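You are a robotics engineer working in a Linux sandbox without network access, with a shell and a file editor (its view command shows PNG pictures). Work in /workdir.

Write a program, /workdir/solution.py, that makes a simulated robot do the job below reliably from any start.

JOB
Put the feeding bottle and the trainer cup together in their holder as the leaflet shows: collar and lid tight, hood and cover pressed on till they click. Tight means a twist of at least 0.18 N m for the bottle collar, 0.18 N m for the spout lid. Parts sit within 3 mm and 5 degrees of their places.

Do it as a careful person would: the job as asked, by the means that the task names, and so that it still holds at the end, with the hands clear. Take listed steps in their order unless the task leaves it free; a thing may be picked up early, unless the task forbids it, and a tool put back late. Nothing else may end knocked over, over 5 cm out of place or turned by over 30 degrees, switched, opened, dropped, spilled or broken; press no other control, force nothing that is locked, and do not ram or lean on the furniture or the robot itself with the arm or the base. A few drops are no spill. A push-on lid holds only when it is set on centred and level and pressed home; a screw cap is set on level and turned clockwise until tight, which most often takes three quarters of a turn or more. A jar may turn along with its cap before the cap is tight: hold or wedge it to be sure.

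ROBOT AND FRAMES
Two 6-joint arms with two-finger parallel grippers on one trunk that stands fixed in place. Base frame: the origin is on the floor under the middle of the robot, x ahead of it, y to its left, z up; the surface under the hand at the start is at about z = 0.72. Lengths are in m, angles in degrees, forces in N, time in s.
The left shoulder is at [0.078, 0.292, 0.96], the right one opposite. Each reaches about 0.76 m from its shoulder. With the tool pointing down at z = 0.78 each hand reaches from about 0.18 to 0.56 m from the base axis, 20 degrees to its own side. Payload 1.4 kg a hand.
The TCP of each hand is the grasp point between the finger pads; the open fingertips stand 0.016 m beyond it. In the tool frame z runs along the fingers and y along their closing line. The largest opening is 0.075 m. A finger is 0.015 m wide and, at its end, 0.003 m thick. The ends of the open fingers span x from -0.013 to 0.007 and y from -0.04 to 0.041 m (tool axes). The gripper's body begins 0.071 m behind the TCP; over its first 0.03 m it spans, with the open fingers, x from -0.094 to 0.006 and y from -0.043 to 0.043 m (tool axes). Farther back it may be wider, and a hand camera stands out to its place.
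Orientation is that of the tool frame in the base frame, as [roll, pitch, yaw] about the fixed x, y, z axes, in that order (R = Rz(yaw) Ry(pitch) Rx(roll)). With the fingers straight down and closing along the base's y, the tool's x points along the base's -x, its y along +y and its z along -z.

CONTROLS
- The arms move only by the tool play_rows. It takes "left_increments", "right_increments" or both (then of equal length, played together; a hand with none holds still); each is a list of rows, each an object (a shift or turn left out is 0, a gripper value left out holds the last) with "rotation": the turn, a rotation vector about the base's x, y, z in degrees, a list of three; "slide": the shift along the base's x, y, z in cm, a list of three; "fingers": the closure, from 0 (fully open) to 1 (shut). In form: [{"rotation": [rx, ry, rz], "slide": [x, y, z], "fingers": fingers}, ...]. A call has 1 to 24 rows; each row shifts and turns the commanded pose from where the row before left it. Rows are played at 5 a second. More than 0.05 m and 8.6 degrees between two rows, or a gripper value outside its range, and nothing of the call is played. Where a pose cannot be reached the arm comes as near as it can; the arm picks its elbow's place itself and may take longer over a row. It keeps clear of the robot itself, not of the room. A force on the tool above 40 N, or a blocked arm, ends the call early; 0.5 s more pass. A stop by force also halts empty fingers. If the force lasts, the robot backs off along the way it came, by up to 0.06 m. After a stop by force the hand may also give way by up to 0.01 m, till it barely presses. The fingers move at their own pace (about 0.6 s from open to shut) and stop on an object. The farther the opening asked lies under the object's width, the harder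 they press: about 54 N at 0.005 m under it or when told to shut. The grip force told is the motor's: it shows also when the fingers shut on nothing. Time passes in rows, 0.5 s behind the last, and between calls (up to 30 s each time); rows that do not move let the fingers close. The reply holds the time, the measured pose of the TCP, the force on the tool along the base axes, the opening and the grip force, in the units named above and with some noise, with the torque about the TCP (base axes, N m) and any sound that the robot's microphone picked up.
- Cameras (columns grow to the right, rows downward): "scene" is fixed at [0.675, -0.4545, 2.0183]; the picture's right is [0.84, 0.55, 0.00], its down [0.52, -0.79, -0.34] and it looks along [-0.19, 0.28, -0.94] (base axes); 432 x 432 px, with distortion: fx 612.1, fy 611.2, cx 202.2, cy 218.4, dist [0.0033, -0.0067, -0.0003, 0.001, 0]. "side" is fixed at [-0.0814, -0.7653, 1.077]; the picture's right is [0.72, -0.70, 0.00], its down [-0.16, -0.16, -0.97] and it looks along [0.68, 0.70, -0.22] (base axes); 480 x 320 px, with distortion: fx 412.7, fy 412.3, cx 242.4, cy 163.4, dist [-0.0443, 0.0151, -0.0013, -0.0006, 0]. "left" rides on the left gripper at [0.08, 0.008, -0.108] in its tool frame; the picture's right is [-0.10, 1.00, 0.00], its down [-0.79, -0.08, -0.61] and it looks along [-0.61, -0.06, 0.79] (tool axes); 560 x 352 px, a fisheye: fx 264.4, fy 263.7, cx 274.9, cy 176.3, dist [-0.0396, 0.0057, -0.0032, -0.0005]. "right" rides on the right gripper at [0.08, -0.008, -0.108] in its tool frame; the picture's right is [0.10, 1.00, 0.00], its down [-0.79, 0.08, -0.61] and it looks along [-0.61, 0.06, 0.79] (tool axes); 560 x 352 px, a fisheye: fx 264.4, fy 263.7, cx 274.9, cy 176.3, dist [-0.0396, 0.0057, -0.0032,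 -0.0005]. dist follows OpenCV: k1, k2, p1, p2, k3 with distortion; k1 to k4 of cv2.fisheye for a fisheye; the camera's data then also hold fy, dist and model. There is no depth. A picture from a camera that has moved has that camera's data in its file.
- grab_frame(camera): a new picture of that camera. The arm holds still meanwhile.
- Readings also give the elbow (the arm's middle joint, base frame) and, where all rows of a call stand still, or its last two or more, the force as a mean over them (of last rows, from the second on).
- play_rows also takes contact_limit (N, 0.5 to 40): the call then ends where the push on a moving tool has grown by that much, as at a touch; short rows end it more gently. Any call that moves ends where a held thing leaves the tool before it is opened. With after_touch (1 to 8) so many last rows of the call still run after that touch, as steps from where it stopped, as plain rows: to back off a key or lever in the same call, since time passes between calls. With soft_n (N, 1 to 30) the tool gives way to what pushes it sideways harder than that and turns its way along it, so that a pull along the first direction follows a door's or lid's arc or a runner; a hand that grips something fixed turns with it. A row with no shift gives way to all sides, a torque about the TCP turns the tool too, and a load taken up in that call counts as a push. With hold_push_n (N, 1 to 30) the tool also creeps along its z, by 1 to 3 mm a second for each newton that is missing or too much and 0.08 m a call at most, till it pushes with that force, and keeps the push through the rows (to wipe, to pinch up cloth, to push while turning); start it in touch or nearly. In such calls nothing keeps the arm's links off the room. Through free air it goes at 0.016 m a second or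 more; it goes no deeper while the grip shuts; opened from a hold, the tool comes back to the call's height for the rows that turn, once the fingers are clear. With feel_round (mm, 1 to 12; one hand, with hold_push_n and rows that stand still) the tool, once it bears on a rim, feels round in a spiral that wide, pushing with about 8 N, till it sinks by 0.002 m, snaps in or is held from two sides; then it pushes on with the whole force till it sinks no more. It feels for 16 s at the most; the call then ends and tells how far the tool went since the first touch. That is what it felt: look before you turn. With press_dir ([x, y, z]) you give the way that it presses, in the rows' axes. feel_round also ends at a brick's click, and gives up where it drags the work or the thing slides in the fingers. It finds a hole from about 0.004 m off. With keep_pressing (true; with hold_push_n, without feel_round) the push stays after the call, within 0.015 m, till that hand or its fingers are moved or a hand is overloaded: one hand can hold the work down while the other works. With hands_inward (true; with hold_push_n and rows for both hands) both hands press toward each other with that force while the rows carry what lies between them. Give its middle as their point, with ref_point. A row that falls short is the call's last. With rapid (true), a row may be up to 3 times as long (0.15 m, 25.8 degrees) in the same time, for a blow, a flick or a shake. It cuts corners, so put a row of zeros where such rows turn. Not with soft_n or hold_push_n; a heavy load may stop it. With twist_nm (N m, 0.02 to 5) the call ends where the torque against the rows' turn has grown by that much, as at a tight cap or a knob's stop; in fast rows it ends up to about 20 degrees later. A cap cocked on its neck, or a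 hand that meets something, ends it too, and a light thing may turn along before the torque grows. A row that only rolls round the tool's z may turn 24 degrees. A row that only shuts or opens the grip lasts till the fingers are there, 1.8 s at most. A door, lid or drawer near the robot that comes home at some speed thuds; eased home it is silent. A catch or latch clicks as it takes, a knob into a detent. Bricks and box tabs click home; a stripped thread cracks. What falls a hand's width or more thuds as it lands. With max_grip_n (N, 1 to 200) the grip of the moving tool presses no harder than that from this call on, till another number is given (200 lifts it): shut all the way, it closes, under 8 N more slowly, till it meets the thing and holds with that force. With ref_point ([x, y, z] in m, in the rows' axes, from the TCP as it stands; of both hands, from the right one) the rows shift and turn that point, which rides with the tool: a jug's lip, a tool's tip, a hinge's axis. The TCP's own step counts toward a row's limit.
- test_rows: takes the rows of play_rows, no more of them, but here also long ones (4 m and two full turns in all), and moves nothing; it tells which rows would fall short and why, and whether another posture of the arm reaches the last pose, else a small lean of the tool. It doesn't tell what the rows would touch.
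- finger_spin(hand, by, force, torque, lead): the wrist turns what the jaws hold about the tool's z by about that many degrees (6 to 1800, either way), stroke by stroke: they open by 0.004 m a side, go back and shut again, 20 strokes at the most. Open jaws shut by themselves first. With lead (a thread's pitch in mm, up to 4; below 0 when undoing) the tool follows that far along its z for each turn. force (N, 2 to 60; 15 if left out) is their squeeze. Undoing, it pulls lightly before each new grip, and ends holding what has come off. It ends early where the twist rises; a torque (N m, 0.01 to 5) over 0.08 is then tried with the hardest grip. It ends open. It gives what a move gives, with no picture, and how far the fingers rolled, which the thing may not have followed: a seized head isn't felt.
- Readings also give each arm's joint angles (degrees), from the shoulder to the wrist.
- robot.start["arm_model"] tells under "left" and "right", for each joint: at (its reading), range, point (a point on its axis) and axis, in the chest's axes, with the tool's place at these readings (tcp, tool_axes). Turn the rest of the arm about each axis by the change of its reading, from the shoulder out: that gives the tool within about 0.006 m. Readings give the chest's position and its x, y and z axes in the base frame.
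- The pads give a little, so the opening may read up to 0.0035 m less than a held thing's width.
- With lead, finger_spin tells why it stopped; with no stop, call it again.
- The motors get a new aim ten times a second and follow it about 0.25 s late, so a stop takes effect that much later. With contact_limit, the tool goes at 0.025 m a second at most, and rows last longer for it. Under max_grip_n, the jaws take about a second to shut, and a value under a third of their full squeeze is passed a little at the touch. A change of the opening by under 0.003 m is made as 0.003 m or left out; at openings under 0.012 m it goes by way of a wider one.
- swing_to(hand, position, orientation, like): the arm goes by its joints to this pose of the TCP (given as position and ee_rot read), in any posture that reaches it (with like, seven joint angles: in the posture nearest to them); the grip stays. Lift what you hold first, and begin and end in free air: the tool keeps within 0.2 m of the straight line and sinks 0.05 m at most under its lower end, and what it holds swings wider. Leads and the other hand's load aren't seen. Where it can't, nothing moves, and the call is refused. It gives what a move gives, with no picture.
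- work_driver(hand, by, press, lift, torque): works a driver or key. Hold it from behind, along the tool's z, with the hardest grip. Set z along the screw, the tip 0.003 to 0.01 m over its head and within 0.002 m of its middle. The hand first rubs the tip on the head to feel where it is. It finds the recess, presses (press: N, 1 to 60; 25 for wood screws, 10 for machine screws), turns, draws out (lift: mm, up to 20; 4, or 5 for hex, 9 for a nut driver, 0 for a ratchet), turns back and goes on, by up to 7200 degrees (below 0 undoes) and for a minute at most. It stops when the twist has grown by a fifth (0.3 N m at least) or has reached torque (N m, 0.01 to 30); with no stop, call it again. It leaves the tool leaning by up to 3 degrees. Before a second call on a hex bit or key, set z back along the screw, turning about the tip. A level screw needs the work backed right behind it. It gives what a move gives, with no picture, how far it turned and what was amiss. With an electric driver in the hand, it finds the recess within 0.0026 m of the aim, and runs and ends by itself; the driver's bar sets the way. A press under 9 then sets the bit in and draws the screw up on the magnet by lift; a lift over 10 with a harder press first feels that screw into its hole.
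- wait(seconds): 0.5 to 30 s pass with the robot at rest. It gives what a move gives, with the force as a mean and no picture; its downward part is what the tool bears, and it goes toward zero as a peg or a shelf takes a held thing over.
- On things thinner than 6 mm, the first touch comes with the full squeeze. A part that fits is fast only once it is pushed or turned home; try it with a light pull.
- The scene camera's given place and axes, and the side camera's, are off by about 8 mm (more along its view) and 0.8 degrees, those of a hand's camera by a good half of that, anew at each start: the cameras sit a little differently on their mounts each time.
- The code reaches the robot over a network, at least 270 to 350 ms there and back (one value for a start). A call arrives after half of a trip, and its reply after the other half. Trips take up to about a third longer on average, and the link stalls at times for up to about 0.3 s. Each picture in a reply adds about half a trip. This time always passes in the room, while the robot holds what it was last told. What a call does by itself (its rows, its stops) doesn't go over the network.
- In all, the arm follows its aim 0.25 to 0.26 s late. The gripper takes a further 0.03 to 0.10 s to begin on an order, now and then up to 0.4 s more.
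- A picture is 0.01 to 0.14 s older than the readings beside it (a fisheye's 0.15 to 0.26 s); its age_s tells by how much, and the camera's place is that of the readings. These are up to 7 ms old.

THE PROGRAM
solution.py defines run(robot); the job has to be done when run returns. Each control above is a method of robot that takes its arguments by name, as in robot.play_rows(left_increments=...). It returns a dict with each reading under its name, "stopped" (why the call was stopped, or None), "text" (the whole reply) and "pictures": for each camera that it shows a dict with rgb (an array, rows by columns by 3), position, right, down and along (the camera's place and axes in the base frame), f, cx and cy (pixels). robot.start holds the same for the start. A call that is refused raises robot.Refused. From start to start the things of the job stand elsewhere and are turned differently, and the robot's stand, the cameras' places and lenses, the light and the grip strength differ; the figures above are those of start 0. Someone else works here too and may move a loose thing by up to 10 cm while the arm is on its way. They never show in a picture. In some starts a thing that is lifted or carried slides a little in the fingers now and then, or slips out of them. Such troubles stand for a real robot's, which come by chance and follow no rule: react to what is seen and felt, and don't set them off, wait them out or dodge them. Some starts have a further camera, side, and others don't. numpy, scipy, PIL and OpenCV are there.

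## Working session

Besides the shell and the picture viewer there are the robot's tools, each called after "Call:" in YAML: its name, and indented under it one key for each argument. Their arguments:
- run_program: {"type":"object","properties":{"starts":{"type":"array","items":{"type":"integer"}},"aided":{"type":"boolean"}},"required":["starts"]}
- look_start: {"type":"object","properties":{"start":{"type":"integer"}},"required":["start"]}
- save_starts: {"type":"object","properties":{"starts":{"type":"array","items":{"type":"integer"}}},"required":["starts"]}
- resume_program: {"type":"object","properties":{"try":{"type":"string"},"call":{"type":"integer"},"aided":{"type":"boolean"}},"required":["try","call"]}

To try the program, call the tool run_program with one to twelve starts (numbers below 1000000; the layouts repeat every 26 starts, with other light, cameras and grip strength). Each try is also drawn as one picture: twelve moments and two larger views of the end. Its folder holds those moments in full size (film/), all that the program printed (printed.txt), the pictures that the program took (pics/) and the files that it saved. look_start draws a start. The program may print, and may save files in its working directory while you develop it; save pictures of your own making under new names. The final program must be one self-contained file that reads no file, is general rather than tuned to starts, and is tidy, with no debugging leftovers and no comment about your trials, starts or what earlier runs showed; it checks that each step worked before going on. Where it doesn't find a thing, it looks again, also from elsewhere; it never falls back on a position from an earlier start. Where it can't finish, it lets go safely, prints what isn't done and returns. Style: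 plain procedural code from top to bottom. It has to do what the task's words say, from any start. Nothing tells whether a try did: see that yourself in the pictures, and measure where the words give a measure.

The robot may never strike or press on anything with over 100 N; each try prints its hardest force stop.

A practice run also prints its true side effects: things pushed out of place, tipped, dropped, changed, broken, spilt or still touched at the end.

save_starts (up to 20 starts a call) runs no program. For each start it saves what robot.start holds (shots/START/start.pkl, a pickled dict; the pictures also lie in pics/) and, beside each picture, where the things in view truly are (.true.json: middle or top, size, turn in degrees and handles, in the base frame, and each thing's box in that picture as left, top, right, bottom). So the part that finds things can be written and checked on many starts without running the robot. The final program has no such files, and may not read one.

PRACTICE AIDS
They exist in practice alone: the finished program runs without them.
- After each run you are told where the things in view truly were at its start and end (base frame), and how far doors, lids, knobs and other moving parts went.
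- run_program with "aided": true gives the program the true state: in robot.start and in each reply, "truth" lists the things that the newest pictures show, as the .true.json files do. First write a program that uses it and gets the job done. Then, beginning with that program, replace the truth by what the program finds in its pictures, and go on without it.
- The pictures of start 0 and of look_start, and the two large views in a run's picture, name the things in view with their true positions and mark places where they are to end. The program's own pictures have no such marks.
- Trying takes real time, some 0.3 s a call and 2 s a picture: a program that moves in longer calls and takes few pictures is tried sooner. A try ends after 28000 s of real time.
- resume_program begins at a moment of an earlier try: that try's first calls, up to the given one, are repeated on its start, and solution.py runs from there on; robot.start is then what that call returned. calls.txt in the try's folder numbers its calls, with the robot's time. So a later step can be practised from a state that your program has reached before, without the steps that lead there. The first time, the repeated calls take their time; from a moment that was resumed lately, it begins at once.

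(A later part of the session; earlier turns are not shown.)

```bash
cd /workdir && cat src/d_belief.py
```

```text
# ---------------------------------------------------------------- the arms' kinematics

JOINTS = [0, 1, 3, 4, 5, 6]
DOWN = np.diag([-1.0, 1.0, -1.0])
LEVER = np.array([1, 1, 1, 0.2, 0.2, 0.2])      # weighs a turn against a shift
ARMS = {}


def read_arm(start, hand):
    model, axes, chest = start["arm_model"][hand], np.array(start["chest axes"]).T, np.array(start["chest position"])
    u, _, v = np.linalg.svd(axes @ np.array(model["tool_axes"]).T)
    directions = unit(np.array(model["axis"])[JOINTS] @ axes.T)
    ARMS[hand] = dict(at=np.radians(model["at"])[JOINTS], range=np.radians(model["range"])[JOINTS], axes=directions,
                      skews=np.cross(np.eye(3), directions[:, None]), points=np.array(model["point"])[JOINTS] @ axes.T + chest,
                      tool=pose(axes @ model["tcp"] + chest, u @ v))


def forward(hand, angles):
    """The tool's pose, its Jacobian and the joints' places."""
    arm, T, points, axes = ARMS[hand], np.eye(4), [], []
    for point, axis, K, a in zip(arm["points"], arm["axes"], arm["skews"], angles - arm["at"]):
        points.append(T[:3, :3] @ point + T[:3, 3])
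        axes.append(T[:3, :3] @ axis)
        R = np.eye(3) + np.sin(a) * K + (1 - np.cos(a)) * K @ K
        T = T @ pose(point - R @ point, R)
    T, points, axes = T @ arm["tool"], np.array(points), np.array(axes)
    return T, np.vstack([np.cross(axes, T[:3, 3] - points).T, axes.T]), points


def joints_near(hand, target, angles, margin=0, rounds=3):
    """Joint angles, this many degrees inside their limits, that bring the tool as near to the target as they can."""
    low, high = ARMS[hand]["range"].T + np.radians([[margin], [-margin]])
    low[2] = max(low[2], np.radians(15 + 2 * margin))
    for _ in range(rounds):
        T, J, _ = forward(hand, angles)
        miss, J = LEVER * step_between(T, target), LEVER[:, None] * J
        if np.linalg.norm(miss) < 2e-5:
            break
        change = np.linalg.solve(J.T @ J + 2e-5 * np.eye(6), J.T @ miss)
        angles = np.clip(angles + change * min(1, 0.6 / abs(change).max()), low, high)
    return angles


# ---------------------------------------------------------------- what the program believes
# One Kalman filter holds each thing's pose, each camera's mount, and how far each hand truly is from its reading:
# the arm's "bend" (joint offsets, sag, a shift of the stand) and its "slack", which changes as it moves.

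NOW = {}        # the robot and its latest readings
MEAN = {}       # poses (of a held thing and of a hand's camera: in the tool's frame) and the arms' error vectors
SLOT = {}       # where each entry of MEAN stands in the covariance
CARRIER = {}    # the hand that a part or a camera moves with
KNOWN = set()   # the things whose place is known
COV = np.zeros((160, 160))
SLACK = np.r_[[0.0008] * 3, np.radians([0.2] * 3)]


def spread(level, upward, lean, yaw):
    """Standard deviations of a pose from mm and degrees."""
    return np.r_[np.array([level, level, upward]) / 1000, np.radians([lean, lean, yaw])]


def believe(name, value, sigmas):
    if name not in SLOT:
        first = max((s.stop for s in SLOT.values()), default=0)
        SLOT[name] = slice(first, first + len(sigmas))
    MEAN[name] = value
    COV[SLOT[name], :] = COV[:, SLOT[name]] = 0
    doubt(name, sigmas)


def doubt(name, sigmas):
    COV[SLOT[name], SLOT[name]] += np.diag(np.square(sigmas))


def shift_belief(origin, change):
    for name, value in origin.items():
        MEAN[name] = nudged(value, change[SLOT[name]]) if value.ndim == 2 else value + change[SLOT[name]]


def bend_slope(hand, angles):
    """How the tool's true pose departs from its reading with each of the arm's errors."""
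    _, J, points = forward(hand, angles)
    masses = np.array([(points[1] + points[2]) / 2, (points[2] + points[3]) / 2, points[3], points[4], points[5]])
    weight_torque = [J[3:, j] @ np.cross(np.array([14, 10, 4, 4, 7])[j - 1:] @ (masses[j - 1:] - points[j]), -UP) for j in (1, 2, 3)]
    return np.c_[J, J[:, 1:4] * weight_torque, np.eye(6)]


def note(reply):
    """Takes in new readings."""
    NOW["reply"] = reply
    for hand in HANDS:
        read = pose(reply[hand + "_position"], Rotation.from_euler("xyz", reply[hand + "_ee_rot"], degrees=True).as_matrix())
        angles = joints_near(hand, read, np.radians(reply[hand + "_joint angles"])[JOINTS])
        if hand in NOW:
            moved = step_between(NOW[hand]["read"], read)
            keep = np.exp(-np.linalg.norm(moved[:3]) / 0.06 - np.linalg.norm(moved[3:]) / 0.5)
            slack = SLOT[hand + " slack"]
            MEAN[hand + " slack"] = keep * MEAN[hand + " slack"]
            COV[slack, :] *= keep
            COV[:, slack] *= keep
            doubt(hand + " slack", SLACK * np.sqrt(1 - keep ** 2))
        state = NOW.setdefault(hand, dict(command=read))
        state.update(read=read, angles=angles, bend=bend_slope(hand, angles), opening=reply[hand + "_opening"])
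    return reply


def pose_of(name):
    """Where a thing, a camera or a hand's tool truly is."""
    if name in HANDS:
        return nudged(NOW[name]["read"], NOW[name]["bend"] @ MEAN[name + " bend"] + MEAN[name + " slack"])
    return pose_of(CARRIER[name]) @ MEAN[name] if name in CARRIER else MEAN[name]


def pose_slope(name):
    """How that pose changes with the filter's state (6 rows)."""
    slope, frame = np.zeros((6, len(COV))), np.eye(4)
    if name in HANDS:
        slope[:, SLOT[name + " bend"]], slope[:, SLOT[name + " slack"]] = NOW[name]["bend"], np.eye(6)
        return slope
    if name in CARRIER:
        slope, frame = pose_slope(CARRIER[name]), pose_of(CARRIER[name])
        slope[:3] += np.cross(slope[3:].T, frame[:3, :3] @ MEAN[name][:3, 3]).T
    slope[:, SLOT[name]] = np.kron(np.eye(2), frame[:3, :3])
    return slope


def attach(name, carrier, sigmas):
    """From now on the part moves with this hand or thing (None: with nothing)."""
    T, slope, frame = pose_of(name), pose_slope(name), pose_of(carrier) if carrier else np.eye(4)
    CARRIER.pop(name, None)
    MEAN[name] = inverse(frame) @ T
    if carrier:
        CARRIER[name] = carrier
        carried = pose_slope(name)
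        carried[:, SLOT[name]] = 0
        slope -= carried
    change = np.eye(len(COV))
    change[SLOT[name]] = np.kron(np.eye(2), frame[:3, :3].T) @ slope
    COV[:] = change @ COV @ change.T
    doubt(name, sigmas)


def impose(name, slope, miss, sigmas):
    """Takes in what must hold for a part's pose on its carrier: slope @ its change = miss."""
    H = np.zeros((len(miss), len(COV)))
    H[:, SLOT[name]] = slope
    gain = COV @ H.T @ inverse(H @ COV @ H.T + np.diag(np.square(sigmas)))
    shift_belief(dict(MEAN), gain @ miss)
    COV[:] -= gain @ H @ COV


def centre_in_fingers(name):
    """A round part that is gripped stands midway between the fingers and square to their closing line."""
    centre, axis = MEAN[name][:3, 3], MEAN[name][:3, 2]
    closing, to_pads = np.array([0.0, 1.0, 0.0]), axis * (axis @ (PADS - centre))
    slope = [np.r_[closing, np.cross(to_pads, closing)], np.r_[0, 0, 0, np.cross(axis, closing)]]
    impose(name, slope, -np.array([(centre + to_pads)[1], axis[1]]), [0.0005, np.radians(0.7)])


def loosen(name, slide, pivot):
    """A gripped part may have slid along the pads (mm) or pivoted about the closing line (degrees)."""
    closing = np.array([0.0, 1.0, 0.0])
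    swing = np.radians(pivot) * np.r_[np.cross(closing, MEAN[name][:3, 3] - PADS), closing]
    COV[SLOT[name], SLOT[name]] += np.outer(swing, swing)
    doubt(name, np.r_[slide / 1000 * np.array([1, 0.1, 1]), np.radians([0.1, 0, 0.1])])


def start_belief(robot):
    for table in (NOW, MEAN, SLOT, CARRIER, KNOWN):
        table.clear()
    start = robot.start
    NOW["robot"] = robot
    for hand in HANDS:
        read_arm(start, hand)
        believe(hand + " bend", np.zeros(15), np.r_[np.radians([0.7, 1.5, 1.5, 2.5, 2.5, 2.5, 0.15, 0.2, 0.7]), spread(3, 3, 0.4, 0.4)])
        believe(hand + " slack", np.zeros(6), SLACK)
    note(start)
    for hand in HANDS:
        CARRIER[hand + " camera"] = hand
        believe(hand + " camera", inverse(NOW[hand]["read"]) @ camera_pose(start["pictures"][hand]), spread(4.5, 5.5, 0.35, 0.35))
    believe("scene camera", camera_pose(start["pictures"]["scene"]), spread(8, 12, 0.7, 0.7))
    for name in SHAPES:
        believe(name, pose((0.48, 0, TRAY_TOP)), np.zeros(6))


def scene_things(camera):
    things = {name: (SHAPES[name], pose_of(name)) for name in SHAPES if name in KNOWN}
    if "teat" in things and CARRIER.get("teat") in HANDS:
        closing = MEAN["teat"][1, :3]
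        squash = np.clip(1 - (NOW[CARRIER["teat"]]["opening"] + 0.0003) / 0.027, 0, 0.4)
        things["teat"] = (SHAPES["teat"], pose_of("teat") @ pose(rotation=np.eye(3) - squash * np.outer(closing, closing)))
    for hand in HANDS:
        things[hand] = (gripper_solids(NOW[hand]["opening"]) + (WRIST if hand != camera else []), pose_of(hand))
    return things


def take_picture(camera):
    return prepare(dict(NOW["robot"].grab_frame(camera=camera)["pictures"][camera], name=camera))


def match(pic, wanted, first=0.0, widest=22):
    """Moves the belief till the wanted things' outlines lie on the picture's edges.
    Returns the information gained, and for each thing the share of its edge points that were found and their number."""
    origin, camera, change = dict(MEAN), pic["name"] + " camera", np.zeros(len(COV)) + first
    shift_belief(origin, change)
    reach, information, shares = {}, np.zeros_like(COV), {}
    for _ in range(9):
        eye = pose_of(camera)
        edges = expected_edges(pic, eye, scene_things(pic["name"]), wanted)
        if len(edges["points"]) < 10:
            break
        uv, normal, slope = edge_geometry(pic, eye, edges)
        J = -np.c_[slope, np.cross(edges["points"] - eye[:3, 3], slope)] @ pose_slope(camera)
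        groups = {name: edges["name"] == name for name in wanted if (edges["name"] == name).any()}
        width, weight = np.zeros(len(uv)), np.zeros(len(uv))
        for name, rows in groups.items():
            J[rows] += np.c_[slope[rows], np.cross(edges["points"][rows] - pose_of(name)[:3, 3], slope[rows])] @ pose_slope(name)
            unsure = np.sqrt(((J[rows] @ COV) * J[rows]).sum(1).max())
            reach[name] = max(2, 0.6 * reach[name]) if name in reach else np.clip(2.5 * unsure + 1.5, 3.3, widest)
            width[rows], weight[rows] = reach[name], 1 / max(2, rows.sum() / 25)
        offset, strength, colour_fits = find_edges(pic, uv, normal, edges, width)
        sure = np.where(np.linalg.norm(edges["contrast"], axis=1) > 0.12, 1, 0.35)
        weight *= sure * np.clip((strength - 0.015) / 0.05, 0, 1) / (width / 5) ** 2
        offset, left = offset + J @ change, offset
        for scale in (0.8, 0.4, 0.25):
            robust = weight / (1 + (left / (scale * width)) ** 2)
            information = J.T @ (robust[:, None] * J)
            change = COV @ np.linalg.solve(np.eye(len(COV)) + information @ COV, J.T @ (robust * offset))
            left = offset - J @ change
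        shift_belief(origin, change)
        found = (abs(left) < 0.9) & (strength > 0.03) | colour_fits
        shares = {name: (np.average(found[rows], weights=sure[rows]), rows.sum()) for name, rows in groups.items()}
        if width.max() <= 2:
            break
    return information, shares


def fit(pic, first=0.0, widest=22):
    """Updates the belief from a picture. Returns the things that it confirms and those that it contradicts."""
    origin = dict(MEAN)
    wanted = [name for name in SHAPES if name in KNOWN] + [hand for hand in HANDS if hand == pic["name"]]
    missed = set()
    for _ in range(3):
        information, shares = match(pic, wanted, first, widest)
        poor = {name for name, (share, _) in shares.items() if share < 0.4}
        missed |= {name for name in poor if shares[name][1] >= 30}
        if not poor:
            COV[:] = COV @ np.linalg.inv(np.eye(len(COV)) + information @ COV)
            COV[:] = (COV + COV.T) / 2
            return {name for name, (share, count) in shares.items() if share > 0.5 and count >= 20}, missed
        MEAN.update(origin)
        wanted = [name for name in wanted if name not in poor]
    return set(), missed


# ---------------------------------------------------------------- finding things

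def find_fingers(hand, pictures):
    """Places a hand's camera on its mount by the open fingers, which stay dark through all pictures. True if they are found."""
    pic = prepare(dict(pictures[0], rgb=np.max([pic["rgb"] for pic in pictures], 0), name=hand))
    camera, slot = pose_of(hand + " camera"), SLOT[hand + " camera"]
    uv, normal, slope = edge_geometry(pic, camera, expected_edges(pic, camera, scene_things(hand), [hand]))
    shifts = np.random.default_rng(0).normal(0, 0.005, (12000, 3))
    across = -shifts @ (slope @ pose_of(hand)[:3, :3]).T
    inside, outside = (pixels_at(pic["colours"], uv + normal * (across + side)[..., None]).mean(-1) for side in (-2.5, 2.5))
    first = np.zeros(len(COV))
    first[slot][:3] = shifts[np.clip(outside - inside - np.maximum(0, inside - 0.4), -0.2, 0.25).mean(1).argmax()]
    return hand in fit(pic, first, 5)[0]


def register(pic):
    """A rough search for tray and holder in a picture. Returns the change of the state that puts them there, and its score."""
    rim = np.array([(s * 0.11, y, 0, s, 0, 0) for s in (-1, 1) for y in np.linspace(-0.27, 0.27, 14)]
                   + [(x, s * 0.28, 0, 0, s, 0) for s in (-1, 1) for x in np.linspace(-0.1, 0.1, 8)])
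    plate = np.array([(s * 0.037, y, 0.004, s, 0, 0) for s in (-1, 1) for y in np.linspace(-0.08, 0.08, 7)]
                     + [(x, s * 0.09, 0.004, 0, s, 0) for s in (-1, 1) for x in (-0.025, 0, 0.025)]) + np.r_[HOLDER_ON_TRAY, 0, 0, 0]
    borders = np.r_[rim, plate * [1, 1, 1, -1, -1, -1]]
    points = np.r_[borders[:, :3] + 0.012 * borders[:, 3:], borders[:, :3] - 0.012 * borders[:, 3:], [np.add(HOLDER_ON_TRAY, (0, -0.052, 0.01))]]
    features = cv2.GaussianBlur(np.dstack([np.minimum(pic["colours"].min(2), 0.8), likeness(pic["colours"], GREEN)]), (0, 0), 2.5)
    camera, tray = pose_of(pic["name"] + " camera"), pose_of("tray")
    seen_from, tray_slope = pose_slope(pic["name"] + " camera"), pose_slope("tray")
    slope = tray_slope - seen_from
    slope[:3] -= np.cross(seen_from[3:].T, tray[:3, 3] - camera[:3, 3]).T
    prior = slope @ COV @ slope.T + 1e-12 * np.eye(6)
    random = np.random.default_rng(0)
    steps = random.multivariate_normal(np.zeros(6), 1.5 * prior, 12000)
    for keep in (60, 40, 30, 20, 1):
        placed = np.einsum("sij,nj->sni", turn(steps[:, 3:]) @ tray[:3, :3], points) + tray[:3, 3] + steps[:, None, :3]
        uv = project(pic, apply(inverse(camera), placed))
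        values = pixels_at(features, uv) * in_picture(pic, uv)[..., None]
        n = len(borders)
        both = in_picture(pic, uv[:, :n]) & in_picture(pic, uv[:, n:-1])
        contrast = np.clip((values[:, :n, 0] - values[:, n:-1, 0]) / 0.3, -0.5, 1) * both
        score = 0.5 * contrast[:, :len(rim)].mean(1) + 0.35 * contrast[:, len(rim):].mean(1) + 0.15 * values[:, -1, 1]
        best = steps[np.argsort(-score)[:keep]]
        jitter = random.multivariate_normal(np.zeros(6), prior, 2000) * random.uniform(0.02, 0.35, (2000, 1))
        steps = np.r_[best, best[random.integers(keep, size=2000)] + jitter]
    return COV @ slope.T @ np.linalg.solve(prior, best[0]), score.max()


def rest_height(name, xy):
    """The height of a part's origin where it stands at these places."""
    local = apply(inverse(pose_of("tray")), np.c_[xy, np.zeros(len(xy))])[:, :2]
    ground = np.where((abs(local) < (0.11, 0.28)).all(1), TRAY_TOP, TABLE)
    if name == "ring":
        return np.where(np.linalg.norm(local - RING_POST[:2], axis=1) < 0.012, TRAY_TOP + RING_ON_POST, ground + RING_ON_HANDLES)
    return ground


def likely_places(pic, name, count=4):
    """Places on a grid round the tray where an upright part's outline and colour suit the picture best."""
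    camera, solid = pose_of(pic["name"] + " camera"), SHAPES[name][0]
    xs, ys = np.arange(-0.25, 0.13, 0.004), np.arange(-0.42, 0.42, 0.004)
    places = apply(pose_of("tray"), np.stack(np.meshgrid(xs, ys, [0], indexing="ij"), -1).reshape(-1, 3))
    places[:, 2] = rest_height(name, places[:, :2])
    to_eye = camera[:3, 3] - places
    distance, score = np.hypot(to_eye[:, 0], to_eye[:, 1]), np.zeros(len(places))
    neutral = np.ptp(solid["colour"]) < 0.1
    features = np.dstack([likeness(pic["colours"], solid["colour"]), pic["colours"].mean(2)])
    visible = in_picture(pic, project(pic, apply(inverse(camera), places + 0.02 * UP))) & (distance < 0.35)
    for band in np.unique(np.round(distance[visible] / 0.05)):
        cells = np.flatnonzero(visible & (np.round(distance / 0.05) == band))
        eye = np.array([distance[cells].mean(), 0, to_eye[cells, 2].mean()])
        rows = outline(solid, eye, 0.004)
        across = unit(np.cross(rows[:, :3] - eye, rows[:, 3:6]))
        across *= np.sign((across * rows[:, 6:9]).sum(1))[:, None] * (0.0015 if name == "ring" else 0.0028)
        rim = ~np.isfinite(ray_hits(solid, eye, unit(rows[:, :3] + across - eye)))
        chosen = np.flatnonzero(rim)[np.linspace(0, rim.sum() - 1, 30).astype(int)]
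        points = np.r_[rows[chosen, :3] - across[chosen], rows[chosen, :3] + across[chosen]]
        bearings = turn(np.arctan2(to_eye[cells, 1], to_eye[cells, 0])[:, None] * UP)
        uv = project(pic, apply(inverse(camera), points @ bearings.transpose(0, 2, 1) + places[cells, None]))
        inside, outside = np.split(pixels_at(features, uv), 2, axis=1)
        drop = inside - outside
        evidence = inside[..., 0] * np.clip(abs(drop[..., 1]) / 0.12, 0, 1) if neutral else drop[..., 0]
        score[cells] = (evidence * in_picture(pic, uv[:, :30])).mean(1)
    peaks = np.flatnonzero((score == maximum_filter(score.reshape(len(xs), -1), 7).ravel()) & (score > 0.25))
    return places[peaks[np.argsort(-score[peaks])[:count]]]


def handle_yaw(pic, place):
    """The direction in which the ring's handles show."""
    yaws = np.arange(-90, 90, 3)
    points = [(s * x / 1000, 0, z / 1000) for x, z in [(31, 3)] + HANDLE for s in (-1, 1)]
    uv = project(pic, apply(inverse(pose_of(pic["name"] + " camera")), np.array([apply(pose(place, yaw_turn(a)), points) for a in yaws])))
    return yaws[gaussian_filter1d(pixels_at(likeness(pic["colours"], ORANGE), uv).mean(1), 1, mode="wrap").argmax()]


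def search(pic, name):
    """Looks for a part anywhere in a picture whose camera is placed. True if it is found."""
    KNOWN.discard(name)
    CARRIER.pop(name, None)
    sigmas = spread(3, 2, 3, 4) if name == "ring" else spread(3, 1, 0.5, 0)
    trials = []
    for place in likely_places(pic, name):
        if any(np.linalg.norm(pose_of(other)[:2, 3] - place[:2]) < 0.035 for other in KNOWN & set(PARTS) if other not in CARRIER):
            continue
        if (abs(apply(inverse(pose_of("holder")), place)[:2]) < (0.045, 0.1)).all():
            continue
        believe(name, pose(place, yaw_turn(handle_yaw(pic, place) if name == "ring" else 0)), sigmas)
        origin = dict(MEAN)
        KNOWN.add(name)
        share, count = match(pic, [name])[1].get(name, (0, 0))
        KNOWN.discard(name)
        trials.append((share * min(1, count / 30), MEAN[name]))
        MEAN.update(origin)
    share, found = max(trials, key=lambda trial: trial[0], default=(0, None))
    if share > 0.55:
        believe(name, found, sigmas)
        KNOWN.add(name)
    return name in KNOWN


def find_tray(pic):
    """Places the camera of this picture by the tray and its holder. True if they are found."""
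    if "tray" not in KNOWN:
        believe("tray", pose((0.48, 0, TRAY_TOP)), spread(90, 0, 0, 15))
    origin, before, known = dict(MEAN), COV.copy(), set(KNOWN)
    first, score = register(pic)
    if "tray" not in KNOWN:
        shift_belief(origin, first)
        believe("tray", MEAN["tray"], spread(20, 0, 0, 3))
        believe("holder", MEAN["tray"] @ pose(HOLDER_ON_TRAY), spread(20, 0, 0, 3))
        KNOWN.update(("tray", "holder"))
        first = 0.0
    if score > 0.35 and {"tray", "holder"} <= fit(pic, first, 12)[0]:
        return True
    MEAN.update(origin)
    COV[:] = before
    KNOWN.intersection_update(known)
    return False


def loose_parts():
    return {name for name in PARTS if name in KNOWN and name not in CARRIER}


def look(camera):
    """Takes a picture and learns from it. Returns the things that it confirms and those that it contradicts."""
    pic = take_picture(camera)
    for name in sorted(KNOWN):
        if CARRIER.get(name) in HANDS:
            loosen(name, 0.4, 0.8)
        else:
            doubt(name, spread(0.15 if name in PARTS else 0.02, 0.02, 0.01, 0.01))
    if "ring" in KNOWN and COV[SLOT["ring"], SLOT["ring"]][5, 5] > 0.1:
        ring, sigmas = pose_of("ring"), np.sqrt(np.diag(COV)[SLOT["ring"]])
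        change = wrapped(handle_yaw(pic, ring[:3, 3]) - yaw_of(ring), 180)
        believe("ring", MEAN["ring"] @ pose(rotation=yaw_turn(change)), np.r_[sigmas[:5], np.radians(4)])
    confirmed, missed = fit(pic)
    for name in sorted(missed & loose_parts()):
        last = MEAN[name]
        if level_distance(last, pose_of(camera + " camera")) < 0.3 and not search(pic, name):
            believe(name, last, spread(2, 1, 1, 3))
            KNOWN.add(name)
    return confirmed, missed
```

```bash
cd /workdir && cat src/e_motion.py dev.py devlib.py summ.py show.py s1.py s2.py build.py
```

```text
# ---------------------------------------------------------------- moving the hands

FULL_OPENING = 0.075
FINGERTIP = np.array([0.004, 0.0, 0.016])
DEAD_BAND = np.radians([0.15, 0.8, 0.5, 0.38, 0.35, 0.34])      # how far a joint's command leads before the joint moves
STIFFNESS = np.array([80.0, 80.0, 80.0, 10.0, 10.0, 10.0])       # N m for each radian
SIDE = dict(left=1, right=-1)
OTHER = dict(left="right", right="left")


class Trouble(Exception):
    """A step did not work."""


def play(hand, commands, opening=None, **options):
    """Plays rows that lead through the commanded poses."""
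    state, rows = NOW[hand], []
    for before, after in zip([state["command"]] + commands, commands):
        step = step_between(before, after)
        count = int(max(np.linalg.norm(step[:3]) / 0.045, np.linalg.norm(step[3:]) / np.radians(8))) + 1
        rows += [dict(slide=(100 * step[:3] / count).tolist(), rotation=np.degrees(step[3:] / count).tolist()) for _ in range(count)]
    if opening is not None:
        rows[0]["fingers"] = float(np.clip(1 - opening / FULL_OPENING, 0, 1))
    for first in range(0, len(rows), 24):
        reply = note(NOW["robot"].play_rows(**{hand + "_increments": rows[first:first + 24]}, **options))
        if reply["stopped"] or "reach" in reply["text"]:
            state["command"] = state["read"]
            raise Trouble(f"the {hand} hand was stopped: {reply['stopped'] or 'out of reach'}")
    state["command"] = commands[-1]
    return reply


def reading_for(hand, T, angles):
    """What the tool reads when it is truly at T, in about this posture."""
    return nudged(T, -bend_slope(hand, angles) @ MEAN[hand + " bend"] - MEAN[hand + " slack"])


def joints_for(hand, T, angles):
    return joints_near(hand, reading_for(hand, T, joints_near(hand, reading_for(hand, T, angles), angles)), angles)


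def lead_of(hand):
    """How far each joint's command is ahead of the joint."""
    return joints_near(hand, NOW[hand]["command"], NOW[hand]["angles"], rounds=6) - NOW[hand]["angles"]


def strain_for(hand, angles, push):
    """How far the soft joints' commands must lie beyond the joints for this downward push (N)."""
    return -push * forward(hand, angles)[1][2] / STIFFNESS


def follow(hand, path, push=0.0, **options):
    """Leads the tool through true poses. Each joint's command runs ahead by what its friction and the push take."""
    angles, lead, commands = NOW[hand]["angles"], np.clip(lead_of(hand), -DEAD_BAND, DEAD_BAND), []
    for T, force in zip(path, np.broadcast_to(push, len(path))):
        goal = joints_for(hand, T, angles)
        angles, lead = goal, np.clip(lead + 4 * (goal - angles), -DEAD_BAND, DEAD_BAND)
        commands.append(forward(hand, angles + lead + strain_for(hand, angles, force))[0])
    return play(hand, commands, **options)


def ease_off(hand):
    """Takes all push off the tool, which stays where it is."""
    step = step_between(NOW[hand]["command"], NOW[hand]["read"])
    play(hand, [nudged(NOW[hand]["command"], share * step) for share in (0.25, 0.5, 0.75, 1)])


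def distance(A, B):
    return np.linalg.norm(LEVER * step_between(A, B))


def glide(hand, target, pace=0.025, **options):
    """One straight move to a true pose of the tool."""
    here = pose_of(hand)
    step = step_between(here, target)
    count = int(max(np.linalg.norm(step[:3]) / pace, np.linalg.norm(step[3:]) / np.radians(5))) + 1
    return follow(hand, [nudged(here, share * step) for share in np.arange(1, count + 1) / count], **options)


def sweep(hand, target, **options):
    """A move through free air. The joints' lead at its end shows where their commands truly are."""
    before = NOW[hand]["angles"]
    glide(hand, target, **options)
    lead, moved = lead_of(hand), NOW[hand]["angles"] - before
    expected = np.where(abs(moved) > 0.03, np.sign(moved) * (DEAD_BAND + np.radians(0.08)), np.clip(lead, -DEAD_BAND, DEAD_BAND))
    excess = lead - np.clip(lead, expected - 0.5 * DEAD_BAND, expected + 0.5 * DEAD_BAND)
    NOW[hand]["command"] = forward(hand, NOW[hand]["angles"] + lead - np.clip(0.6 * excess, -DEAD_BAND, DEAD_BAND))[0]


def settle(hand, target, tolerance=0.001, tries=4, pace=0.006):
    """Moves and corrects till the tool is at the target, more exactly sideways than in height."""
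    for _ in range(tries):
        miss = step_between(pose_of(hand), target)
        if np.linalg.norm(miss[:3] * (1, 1, 0.5)) < tolerance and np.linalg.norm(miss[3:]) < 20 * tolerance:
            return
        glide(hand, target, pace)


def set_fingers(hand, opening, force=200):
    return play(hand, [NOW[hand]["command"]] * 3, opening, max_grip_n=force)


def tool_pose(tip, yaw, tilt):
    """The tool with its fingertips at a point, tilted away from the robot's side and turned about the vertical."""
    R = yaw_turn(yaw) @ turn(np.radians([0, -tilt, 0])) @ DOWN
    return pose(tip - R @ FINGERTIP, R)


def tool_yaw(T):
    return np.degrees(np.arctan2(-T[0, 1], T[1, 1]))


def swung(T, centre, degrees):
    """T turned about the vertical through the centre."""
    return pose(centre, yaw_turn(degrees)) @ pose(-centre) @ T


def bearing_from(hand, point):
    return np.degrees(np.arctan2(*(point - ARMS[hand]["points"][0])[1::-1]))


def reachable(hand, T, push=0.0):
    """Whether the arm can take its tool to this true pose, and push down there."""
    angles = np.radians([10, 35, 85, 35, 90, 0])
    reading = reading_for(hand, T, joints_near(hand, T, angles, 7, 6))
    angles = joints_near(hand, reading, angles, 7, 12)
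    low, high = ARMS[hand]["range"].T + np.radians([[3], [-3]])
    strained = angles + strain_for(hand, angles, push)
    return distance(forward(hand, angles)[0], reading) < 5e-4 and (low < strained).all() and (strained < high).all() and strained[2] > 0.3


def carried_by(carrier):
    return [name for name in PARTS if name in KNOWN and CARRIER.get(name) == carrier]


def with_load(name):
    """The thing and all that moves with it."""
    return [name] + [part for load in carried_by(name) for part in with_load(load)]


def obstacles(hand, ignored=()):
    """Points on all that the hand must keep clear of: things, the tray's posts, the leaflet and the other hand."""
    names = KNOWN - set(ignored) - set(with_load(hand)) - {"tray"}
    points = [apply(pose_of(name), SURFACE[name]) for name in sorted(names)]
    if OTHER[hand] not in ignored:
        points.append(apply(pose_of(OTHER[hand]), surface_points(gripper_solids(NOW[OTHER[hand]]["opening"]) + WRIST)))
    if "tray" in KNOWN:
        points.append(apply(pose_of("tray"), np.r_[surface_points(SHAPES["tray"][1:3]), LEAFLET]))
    return np.vstack(points)


def hand_solids(hand, opening=None):
    """The convex solids of a hand and of what it holds."""
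    solids = gripper_solids(NOW[hand]["opening"] if opening is None else opening) + WRIST
    return solids + [block(1000 * apply(MEAN[name], SURFACE[name]), DARK) for name in carried_by(hand)]


def clearance(solids, T, points, floor=TRAY_TOP):
    """About the least distance between the solids, placed at T, and the points or the floor."""
    local = apply(inverse(T), points[np.linalg.norm(points - T[:3, 3], axis=1) < 0.3])
    gaps = [apply(T, solid["corners"])[:, 2].min() - floor for solid in solids]
    for solid in solids:
        near = local[((local > solid["corners"].min(0) - 0.04) & (local < solid["corners"].max(0) + 0.04)).all(1)]
        gaps.append((near @ solid["planes"][:, :3].T + solid["planes"][:, 3]).max(1).min(initial=0.04))
    return min(gaps)


def travel(hand, target, opening=None):
    """Up, across at the lowest height that clears everything, and down to the target."""
    here, solids, points = pose_of(hand), hand_solids(hand), obstacles(hand)
    lowest = min(here[2, 3], target[2, 3]) if KNOWN >= set(PARTS) else TRAY_TOP + 0.17
    for height in np.arange(lowest, 1.02, 0.012):
        first, last = raised(here, max(0, height - here[2, 3])), raised(target, max(0, height - target[2, 3]))
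        step = step_between(first, last)
        shares = np.linspace(0, 1, int(np.linalg.norm(step * [1, 1, 1, 0.15, 0.15, 0.15]) / 0.015) + 2)
        if all(clearance(solids, nudged(first, share * step), points) > 0.018 for share in shares):
            break
    for waypoint, nearness in ((first, 0.004), (last, 0.008), (target, 0.004)):
        for _ in range(3):
            miss = step_between(pose_of(hand), waypoint)
            if np.linalg.norm(miss[:3]) < nearness and np.linalg.norm(miss[3:]) < 0.05:
                break
            sweep(hand, waypoint, opening=opening if waypoint is not first else None)


def park(hand):
    """Takes the hand out of the way."""
    middle = pose_of("holder")[1, 3] if "holder" in KNOWN else 0.07 * SIDE[hand]
    target = tool_pose(np.array([0.33, middle + 0.35 * SIDE[hand], 0.94]), -42 * SIDE[hand], 22)
    if distance(pose_of(hand), target) > 0.025:
        travel(hand, target, FULL_OPENING)


def watch(hand, point, sinking):
    """Brings the idle hand to where its camera sees the point from the side, clear of the other hand as that sinks."""
    worker, solids, eye = OTHER[hand], hand_solids(hand, FULL_OPENING), MEAN[hand + " camera"][:3, 3]
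    points = obstacles(hand)
    points = np.r_[points + 0.03 * UP, points, points - sinking * UP]
    floor = TRAY_TOP + max([0.03] + [height_of(name) - 0.015 for name in loose_parts()])
    screens = placed_solids({name: (SHAPES[name], pose_of(name)) for name in KNOWN if np.linalg.norm(pose_of(name)[:2, 3] - point[:2]) > 0.03})
    apart = {yaw: abs(yaw - tool_yaw(pose_of(worker))) for yaw in -SIDE[hand] * np.arange(15, 96, 10)}
    views = [(abs(apart[yaw] - 75) / 25 + 20 * far + abs(tilt - 35) / 60, yaw, tilt, far)
             for yaw in apart if apart[yaw] > 38 for tilt in (20, 35, 48) for far in (0.22, 0.25, 0.28, 0.31, 0.35, 0.4)]
    for _, yaw, tilt, far in sorted(views):
        R, sight = tool_pose(point, yaw, tilt)[:3, :3], unit(FINGERTIP - eye)
        T = pose(point - R @ (eye + far * sight), R)
        rays = unit(point + np.array([[-0.025], [0], [0.025]]) * R[:, 1] - apply(T, eye))
        if cast(screens, apply(T, eye), rays).min() > far and clearance(solids, T, points, floor) > 0.028 and reachable(hand, T):
            return travel(hand, T, FULL_OPENING)


# ================================================================ dev only
import pickle, zlib, base64, traceback, time
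np.set_printoptions(suppress=True, linewidth=200, precision=1)
TN = dict(bottle='feeding bottle', vent='vent tube', teat='bottle teat', collar='bottle collar', hood='bottle hood', cup='trainer cup',
          ring='handle ring', lid='spout lid', cover='spout cover', holder='twin holder')
DEV = dict(n=0, truth={}, looks=[], calls=[], states={}, focus=None, verbose=True)
CENTRE = dict(bottle=.064, vent=.045, teat=.021, collar=.012, hood=.0228, cup=.045, ring=-.0205, lid=.0245, cover=.0175, holder=.011)


def dev_state(small=False):
    now = {k: v for k, v in NOW.items() if k not in ('robot',)}
    now['reply'] = {k: v for k, v in NOW['reply'].items() if k not in ('pictures', 'arm_model')}
    return zlib.compress(pickle.dumps(dict(NOW=now, MEAN=MEAN, SLOT=SLOT, CARRIER=CARRIER, KNOWN=KNOWN, COV=COV, ARMS=ARMS, truth=DEV['truth'])), 1)


def dev_restore(blob):
    d = pickle.loads(zlib.decompress(blob))
    for k in ('NOW', 'MEAN', 'SLOT', 'CARRIER', 'KNOWN', 'ARMS'):
        globals()[k].clear(); globals()[k].update(d[k])
    COV[:] = d['COV']; DEV['truth'] = d['truth']


class Spy:
    def __init__(s, robot):
        s.robot, s.start, s.Refused = robot, robot.start, robot.Refused

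    def __getattr__(s, name):
        def call(**k):
            if 'reply' in NOW:
                DEV['states'][DEV['n']] = dev_state()
            r = getattr(s.robot, name)(**k)
            DEV['n'] += 1
            DEV['calls'].append(dict(n=DEV['n'], name=name, args=k, reply={a: b for a, b in r.items() if a != 'pictures'}))
            for t in r.get('truth') or []:
                DEV['truth'][t['name']] = dict(t, n=DEV['n'])
            if name == 'grab_frame':
                p = r['pictures'][k['camera']]
                DEV['looks'].append(dict(n=DEV['n'], cam=k['camera'], pic={a: b for a, b in p.items() if a != 'rgb'},
                                         png=cv2.imencode('.png', p['rgb'])[1], truth=r.get('truth')))
            elif name != 'test_rows':
                h = 'left' if 'left_increments' in k or k.get('hand') == 'left' else 'right'
                rows = k.get(h + '_increments', [])
                sl = np.sum([q.get('slide', [0, 0, 0]) for q in rows], 0) * 10 if rows else 0
                ro = np.sum([q.get('rotation', [0, 0, 0]) for q in rows], 0) if rows else 0
                extra = {a: b for a, b in r.items() if not a.startswith(('stopped', 'left_', 'right_', 'chest', 'left joints', 'right joints')) and a not in ('text', 'pictures', 'truth', 'time_s', 'stopped')}
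                opts = {a: b for a, b in k.items() if 'increments' not in a}
                moved = (np.array(r[h + '_position']) - NOW[h]['read'][:3, 3]) * 1000
                if DEV['verbose'] or r['stopped'] or extra:
                    print(f"  #{DEV['n']} t{r['time_s']:.0f} {h[0]} {len(rows)}x cmd{sl} rot{ro} mv{moved} F{np.array(r[h + '_wrist_force'])} Tz{r[h + '_torque'][2]:.2f} op{r[h + '_opening'] * 1000:.1f} g{r[h + '_grasp_force']:.0f}",
                          opts or '', r['stopped'] or '', extra or '')
            return r
        return call


def true_pose_text(name):
    t = DEV['truth'].get(TN.get(name))
    if not t or 'twin holder' not in DEV['truth']:
        return ''
    h = DEV['truth']['twin holder']
    rel = np.array(t['centre']) - h['centre'] + [0, 0, .011]
    mine = apply(pose_of(name), (0, 0, CENTRE[name])) - pose_of('holder')[:3, 3]
    return f"{name}{'' if t['n'] == DEV['n'] else '(old)'} true{(rel - [0, 0, CENTRE[name]]) * 1000} yaw{t.get('yaw')} tilt{t.get('tilt')} err{(mine - rel) * 1000} lean{lean_of(pose_of(name)):.1f}"


_fit = fit
def fit(pic, *a, **k):
    good, bad = _fit(pic, *a, **k)
    f = DEV['focus']
    names = [f, STEPS[f]['base']] if f else []
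    if DEV['verbose'] or bad:
        print(f" #{DEV['n']} fit {pic['name'][0]}", *[('' if n in good else '?') + true_pose_text(n) + ' |' for n in names if n in KNOWN and n != 'holder'], f'BAD {sorted(bad)}' if bad else '')
    return good, bad


def traced(fn):
    def inner(*a, **k):
        if a and isinstance(a[0], str) and a[0] in PARTS:
            DEV['focus'] = a[0]
        print(f"== #{DEV['n']} {fn.__name__}", *[x for x in a if not isinstance(x, (np.ndarray, dict))])
        return fn(*a, **k)
    return inner


for _n in TRACE:
    if _n in globals():
        globals()[_n] = traced(globals()[_n])

_run = run
def run(robot):
    spy = Spy(robot)
    for t in robot.start.get('truth') or []:
        DEV['truth'][t['name']] = dict(t, n=0)
    try:
        if STATE:
            dev_restore(base64.b64decode(STATE)); DEV['n'] = STATE_N
            NOW['robot'] = spy
            if 'left_position' in robot.start:
                note(robot.start)
            script()
        elif 'script' in globals():
            start_belief(spy); script()
        else:
            _run(spy)
    except Exception:
        traceback.print_exc(file=__import__('sys').stdout)
    print(' '*3000)
    DEV['states'][DEV['n']] = dev_state()
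    pickle.dump(dict(calls=DEV['calls'], start={a: b for a, b in robot.start.items() if a != 'pictures'}, looks=DEV['looks'], states=DEV['states']), open('log.pkl', 'wb'))
import glob, pickle, zlib, sys, re, json, time
for f in sorted(glob.glob('/workdir/src/[a-z]_*.py')): exec(compile(open(f).read(), f, 'exec'))
STATE=None; TRACE=[]
exec(open('/workdir/dev.py').read())
np.set_printoptions(suppress=True, linewidth=220, precision=2)
from mont import mont
def load_run(run):
    return pickle.load(open(glob.glob(f'/workdir/runs/{run}*/log.pkl')[0], 'rb'))
def pic_at(L, n):
    e = next(e for e in L['looks'] if e['n'] == n)
    return prepare(dict(e['pic'], rgb=cv2.imdecode(e['png'], 1), name=e['cam']))
def overlay(pic, k=2):
    im = cv2.resize(pic['rgb'], None, fx=k, fy=k, interpolation=cv2.INTER_CUBIC)
    cam = pose_of(pic['name']+' camera'); th = scene_things(pic['name'])
    e = expected_edges(pic, cam, th, [n for n in th if n not in HANDS or n == pic['name']])
    if len(e['points']):
        uv, n, g = edge_geometry(pic, cam, e)
        for p, c in zip(uv, e['contrast']):
            q = (p+.5)*k-.5
            cv2.circle(im, (int(q[0]*16), int(q[1]*16)), 14, (255,0,0) if np.linalg.norm(c) > .12 else (255,255,0), -1, cv2.LINE_AA, 4)
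    return im
def crop(im, pic, name, k, half=70):
    uv = (project(pic, apply(inverse(pose_of(pic['name']+' camera')), apply(pose_of(name), (0,0,CENTRE.get(name,0)))))*k).astype(int)
    im = np.pad(im, ((half*k,)*2, (half*k,)*2, (0,0)))
    uv = np.clip(uv, 0, np.array(im.shape[1::-1])-2*half*k)
    return im[uv[1]:uv[1]+2*half*k, uv[0]:uv[0]+2*half*k]
# summ.py RUNPREFIX : one compact line per part for each start
import sys, glob, re
for d in sorted(glob.glob(f'/workdir/runs/{sys.argv[1]}*'), key=lambda d: int(d.split('start')[1])):
    out = []; last = ''
    for l in open(d + '/printed.txt'):
        l = l.rstrip()
        m = re.match(r'(bottle|vent|teat|collar|hood|cup|ring|lid|cover) (left|right) (\S+)', l)
        if m: out.append(f"\n  {m[1]} {m[2][0]}{m[3]}")
        elif l.startswith('dip'): out.append(' d' + l[4:].replace(' ', '/'))
        elif l.startswith('rest'): out.append(' ' + re.sub(r'\s+', ' ', l[4:]).strip())
        elif l.startswith('twists') and l != 'twists []': out.append(' t%.2f' % min(eval(l[7:])[1:] or [0]))
        elif l.startswith('handles'): out.append(' h%.0f' % float(l.split()[-1]))
        elif l.startswith(('TROUBLE', 'Not done', 'NOTE')) or 'Error' in l: out.append(' !!' + last + ' ' + l[:100])
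        elif "'heard'" in l: out.append(' ' + re.search(r"'heard': '([^']*)'", l)[1] + re.search(r'F\[.* (\S+)\]', l)[1])
        m = re.search(r'#(\d+)', l)
        if m: last = '#' + m[1]
    print(d.split('/')[-1], last, ''.join(out).replace('\n  ', ' | '))
# show.py run name half k n1 n2 ... : crops with the belief after each look
from devlib import *
L = load_run(sys.argv[1]); name = sys.argv[2]; half, k = int(sys.argv[3]), int(sys.argv[4]); ims = []
for n in map(int, sys.argv[5:]):
    dev_restore(L['states'][abs(n)]); pic = pic_at(L, abs(n))
    im = overlay(pic, k) if n > 0 else cv2.resize(pic['rgb'], None, fx=k, fy=k, interpolation=cv2.INTER_CUBIC)
    im = crop(im, pic, name, k, half) if half else im
    im = np.ascontiguousarray(im[::-1, ::-1] if pic['name'] != 'scene' else im)
    cv2.putText(im, str(n), (5, 18), 0, .6, (255,255,255), 2); ims.append(im)
mont(ims, max(1, 1700//ims[0].shape[1]))
def script():
    DEV['verbose'] = False
    survey()
    DEV['verbose'] = True
    for n in PARTS: fit_part(n)
    DEV['verbose'] = False
    for hand in HANDS: park(hand)
    print(' '*3000)
def script():
    DEV['focus']='teat'
    grip('teat','left',6)
    see_in_hand('teat','left',twice=False)
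    set_down('teat','left',-30)
    release('teat','left')
"""build.py            -> final solution
   build.py dev [script.py] [run n] -> dev build; with run n: state after call n of that run"""
import sys, glob, pickle, base64
src = ''.join(open(f).read() for f in sorted(glob.glob('/workdir/src/[a-z]_*.py')))
a = sys.argv[1:]
if a:
    a = a[1:]; script = ''
    if a and a[0].endswith('.py'): script = open(a[0]).read(); a = a[1:]
    state, n = None, 0
    if a:
        n = int(a[1]); state = base64.b64encode(pickle.load(open(f'/workdir/runs/{a[0]}/log.pkl', 'rb'))['states'][n]).decode()
    src += f"\nSTATE = {state!r}\nSTATE_N = {n}\nTRACE = {open('/workdir/trace.txt').read().split()}\n" + open('/workdir/dev.py').read() + '\n' + script
open('/workdir/solution.py', 'w').write(src)
```

```bash
cd /workdir && sed -i "s/re.search(r'F\\\\\[.\* (\\\\S+)\\\\\]', l)\[1\]/re.search(r'F\\\\[.*? (\\\\S+?) *\\\\]', l)[1]/" summ.py && grep -n heard summ.py && python3 summ.py 021 2>&1 | cut -c1-900; tail -32 runs/021_start1/printed.txt | cut -c1-260
```

```text
14:        elif "'heard'" in l: out.append(' ' + re.search(r"'heard': '([^']*)'", l)[1] + re.search(r'F\[.*? (\S+?) *\]', l)[1])
021_start1 #117  | bottle l22 d-6.4/2.2 [ 0.6 -0.1 0.1] | vent l38 d-5.1/0.4 [1.4 0.2 0.8] | teat l22 !!#117 TROUBLE the left hand was stopped: stopped in row 3 (left hand): the held thing left the tool; the c
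021_start2 #619  | bottle l22 d-7.5/1.7 [ 1. -0.1 0.1] | vent l30 d-4.0/0.4 [0.9 0.4 0.4] | teat l22 d-4.9/6.0 d-6.3/1.0 [1. 0. 0.2] | collar l22 d-6.3/1.0 t0.04 t0.03 t0.04 t0.07 t0.37 [ 0.8 -3.3 1.2] | hood l22 d-6.0/0.6 snap23.7 [ 0.4 -1.8 1. ] | cup r30 d-3.6/0.9 [ 0.3 -0.2 0.1] | ring r30 d-5.2/0.1 [ 0.4 -1.4 0.2] | lid r30 d-4.5/0.2 t0.03 t0.03 t0.03 t0.15 t0.45 h78 h1 [ 1.2 -6.4 0.4] | cover r22 d-6.8/4.7 !!#619 TROUBLE the right hand was stopped: stopped in row 3 (right hand): the arm was blocked (hand on some
021_start4 #728  | bottle l22 d-5.5/0.7 [1.3 0.2 0.1] | vent r38 d-3.4/0.4 [0.5 0.3 0.6] | teat l22 d-3.7/1.2 [0.9 0. 1.1] | collar l22 d-6.5/0.2 t0.02 t0.04 t0.08 t0.07 t0.25 t0.35 [ 0.6 -4. 0.9] | hood l22 d-4.2/0.5 snap26. [ 0.3 -1.9 0.8] | cup r22 d-5.1/1.4 [0.7 0. 0.1] | ring r22 d-2.9/8.0 d-8.5/1.5 [ 0.2 -1.6 0.5] | lid r22 d-5.3/0.2 t0.05 t0.04 t0.02 t0.06 t0.05 t0.07 t0.01 t0.07 t0.05 t0.14 t0.41 h5 h1 [ 1.1 -6.7 0.5] | cover r22 d-5.0/0.3 snap17.7 [ 0.4 -1.8 1.2]
021_start5 #119  | bottle l22 d-5.5/1.6 [ 0.9 -0.1 0.3] | vent l30 d-5.5/0.5 [0.9 0.5 0.8] | teat l22 !!#119 TROUBLE the left hand was stopped: stopped in row 3 (left hand): the held thing left the tool; the c
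021_start6 #62  | bottle l22 d-3.9/1.7 [0.4 0.1 0.1] !!#62 TROUBLE no hand can take the vent to its place
021_start8 #128  | bottle l22 d-5.1/0.3 [ 0.4 -0.3 0.1] | vent l30 d-7.5/1.7 [1.5 0.3 1. ] | teat l22 !!#128 TROUBLE the left hand was stopped: stopped in row 3 (left hand): the held thing left the tool; the c
021_start9 #121  | bottle l22 d-2.1/3.7 [ 1.5 -0.1 0.3] | vent r30 d-8.7/2.1 [0.8 0.3 0.5] | teat l22 !!#121 TROUBLE the left hand was stopped: stopped in row 3 (left hand): the held thing left the tool; the c
021_start10 #190  | bottle l22 d-4.6/0.9 [1. 0.2 0.1] | vent r38 d-5.9/0.3 [0.9 0.3 0.5] | teat l22 d-4.2/0.4 [0.4 0.4 0.7] | collar l22 !!#190 TROUBLE the collar is not seen in the fingers
021_start12 #706  | bottle l22 d-3.6/2.2 [0.3 0.2 0.1] | vent l46 d-7.4/0.3 [1. 0.4 0.8] | teat l22 d-2.5/2.4 [1.2 0.1 0.7] | collar l22 d-4.2/0.4 t0.06 t0.11 t0.03 t0.05 t0.25 t0.34 [ 0.7 -3.6 1.2] | hood l30 d-5.6/0.5 snap24.7 [ 0.2 -1.8 0.4] | cup r22 d-2.2/0.5 [0.2 0.1 0.2] | ring r22 d-4.0/7.1 d-0.6/0.6 d-3.7/0.3 [ 0.6 -1.3 0.2] | lid r22 d-2.0/0.5 d-5.9/0.1 t0.04 t0.08 t0.05 t0.06 t0.05 t0.08 t0.03 t0.09 t0.37 h53 h1 [ 1. -5.9 0.3] | cover r22 d-1.7/0.2 d-4.0/0.1 snap22.6 [ 0.5 -2.8 2.5]
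021_start13 #117  | bottle l22 d-7.8/1.7 [ 0.5 -0.1 0.3] | vent l30 d-6.1/3.9 [1.6 0.3 1. ] | teat l22 !!#117 TROUBLE the left hand was stopped: stopped in row 3 (left hand): the held thing left the tool; the c
  #115 t167 l 1x cmd[-5.8  2.6  3.6] rot[ 0.2  0.6 -0.7] mv[-2.9  1.4 -1.2] F[ 1.8 -1.4 -0.2] Tz0.03 op46.7 g0   
 #116 fit l teat true[-20. 145.   0.] yaw-90.0 tilt0 err[0.6 0.2 0.1] lean0.5 | ?vent true[-1. 51. 55.] yaw-75.0 tilt0 err[ 0.5  0.1 -0.2] lean0.7 | 
  #117 t170 l 3x cmd[0. 0. 0.] rot[0. 0. 0.] mv[-1.1  0.3 -0.4] F[ 1.  -1.4 -1.3] Tz0.04 op25.0 g2 {'max_grip_n': 6} stopped in row 3 (left hand): the held thing left the tool; the commanded pose is now the measured one 
TROUBLE the left hand was stopped: stopped in row 3 (left hand): the held thing left the tool; the commanded pose is now the measured one
Traceback (most recent call last):
  File "solution.py", line 1470, in run
    start_belief(spy); script()
                       ~~~~~~^^
  File "solution.py", line 1483, in script
    for n in PARTS: fit_part(n)
                    ~~~~~~~~^^^
  File "solution.py", line 1350, in fit_part
    return do_step(name)
  File "solution.py", line 1449, in inner
    return fn(*a, **k)
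  File "solution.py", line 1331, in do_step
    pick(name, hand, tilt, yaw)
    ~~~~^^^^^^^^^^^^^^^^^^^^^^^
  File "solution.py", line 1449, in inner
    return fn(*a, **k)
  File "solution.py", line 1169, in pick
    grip(name, hand, step["force"])
    ~~~~^^^^^^^^^^^^^^^^^^^^^^^^^^^
  File "solution.py", line 1139, in grip
    set_fingers(hand, STEPS[name].get("squeezed", 0), force)
    ~~~~~~~~~~~^^^^^^^^^^^^^^^^^^^^^^^^^^^^^^^^^^^^^^^^^^^^^
  File "solution.py", line 898, in set_fingers
    return play(hand, [NOW[hand]["command"]] * 3, opening, max_grip_n=force)
  File "solution.py", line 826, in play
    raise Trouble(f"the {hand} hand was stopped: {reply['stopped'] or 'out of reach'}")
<run_path>.Trouble: the left hand was stopped: stopped in row 3 (left hand): the held thing left the tool; the commanded pose is now the measured one
                                                                                                                                                                                                                                                                    
```

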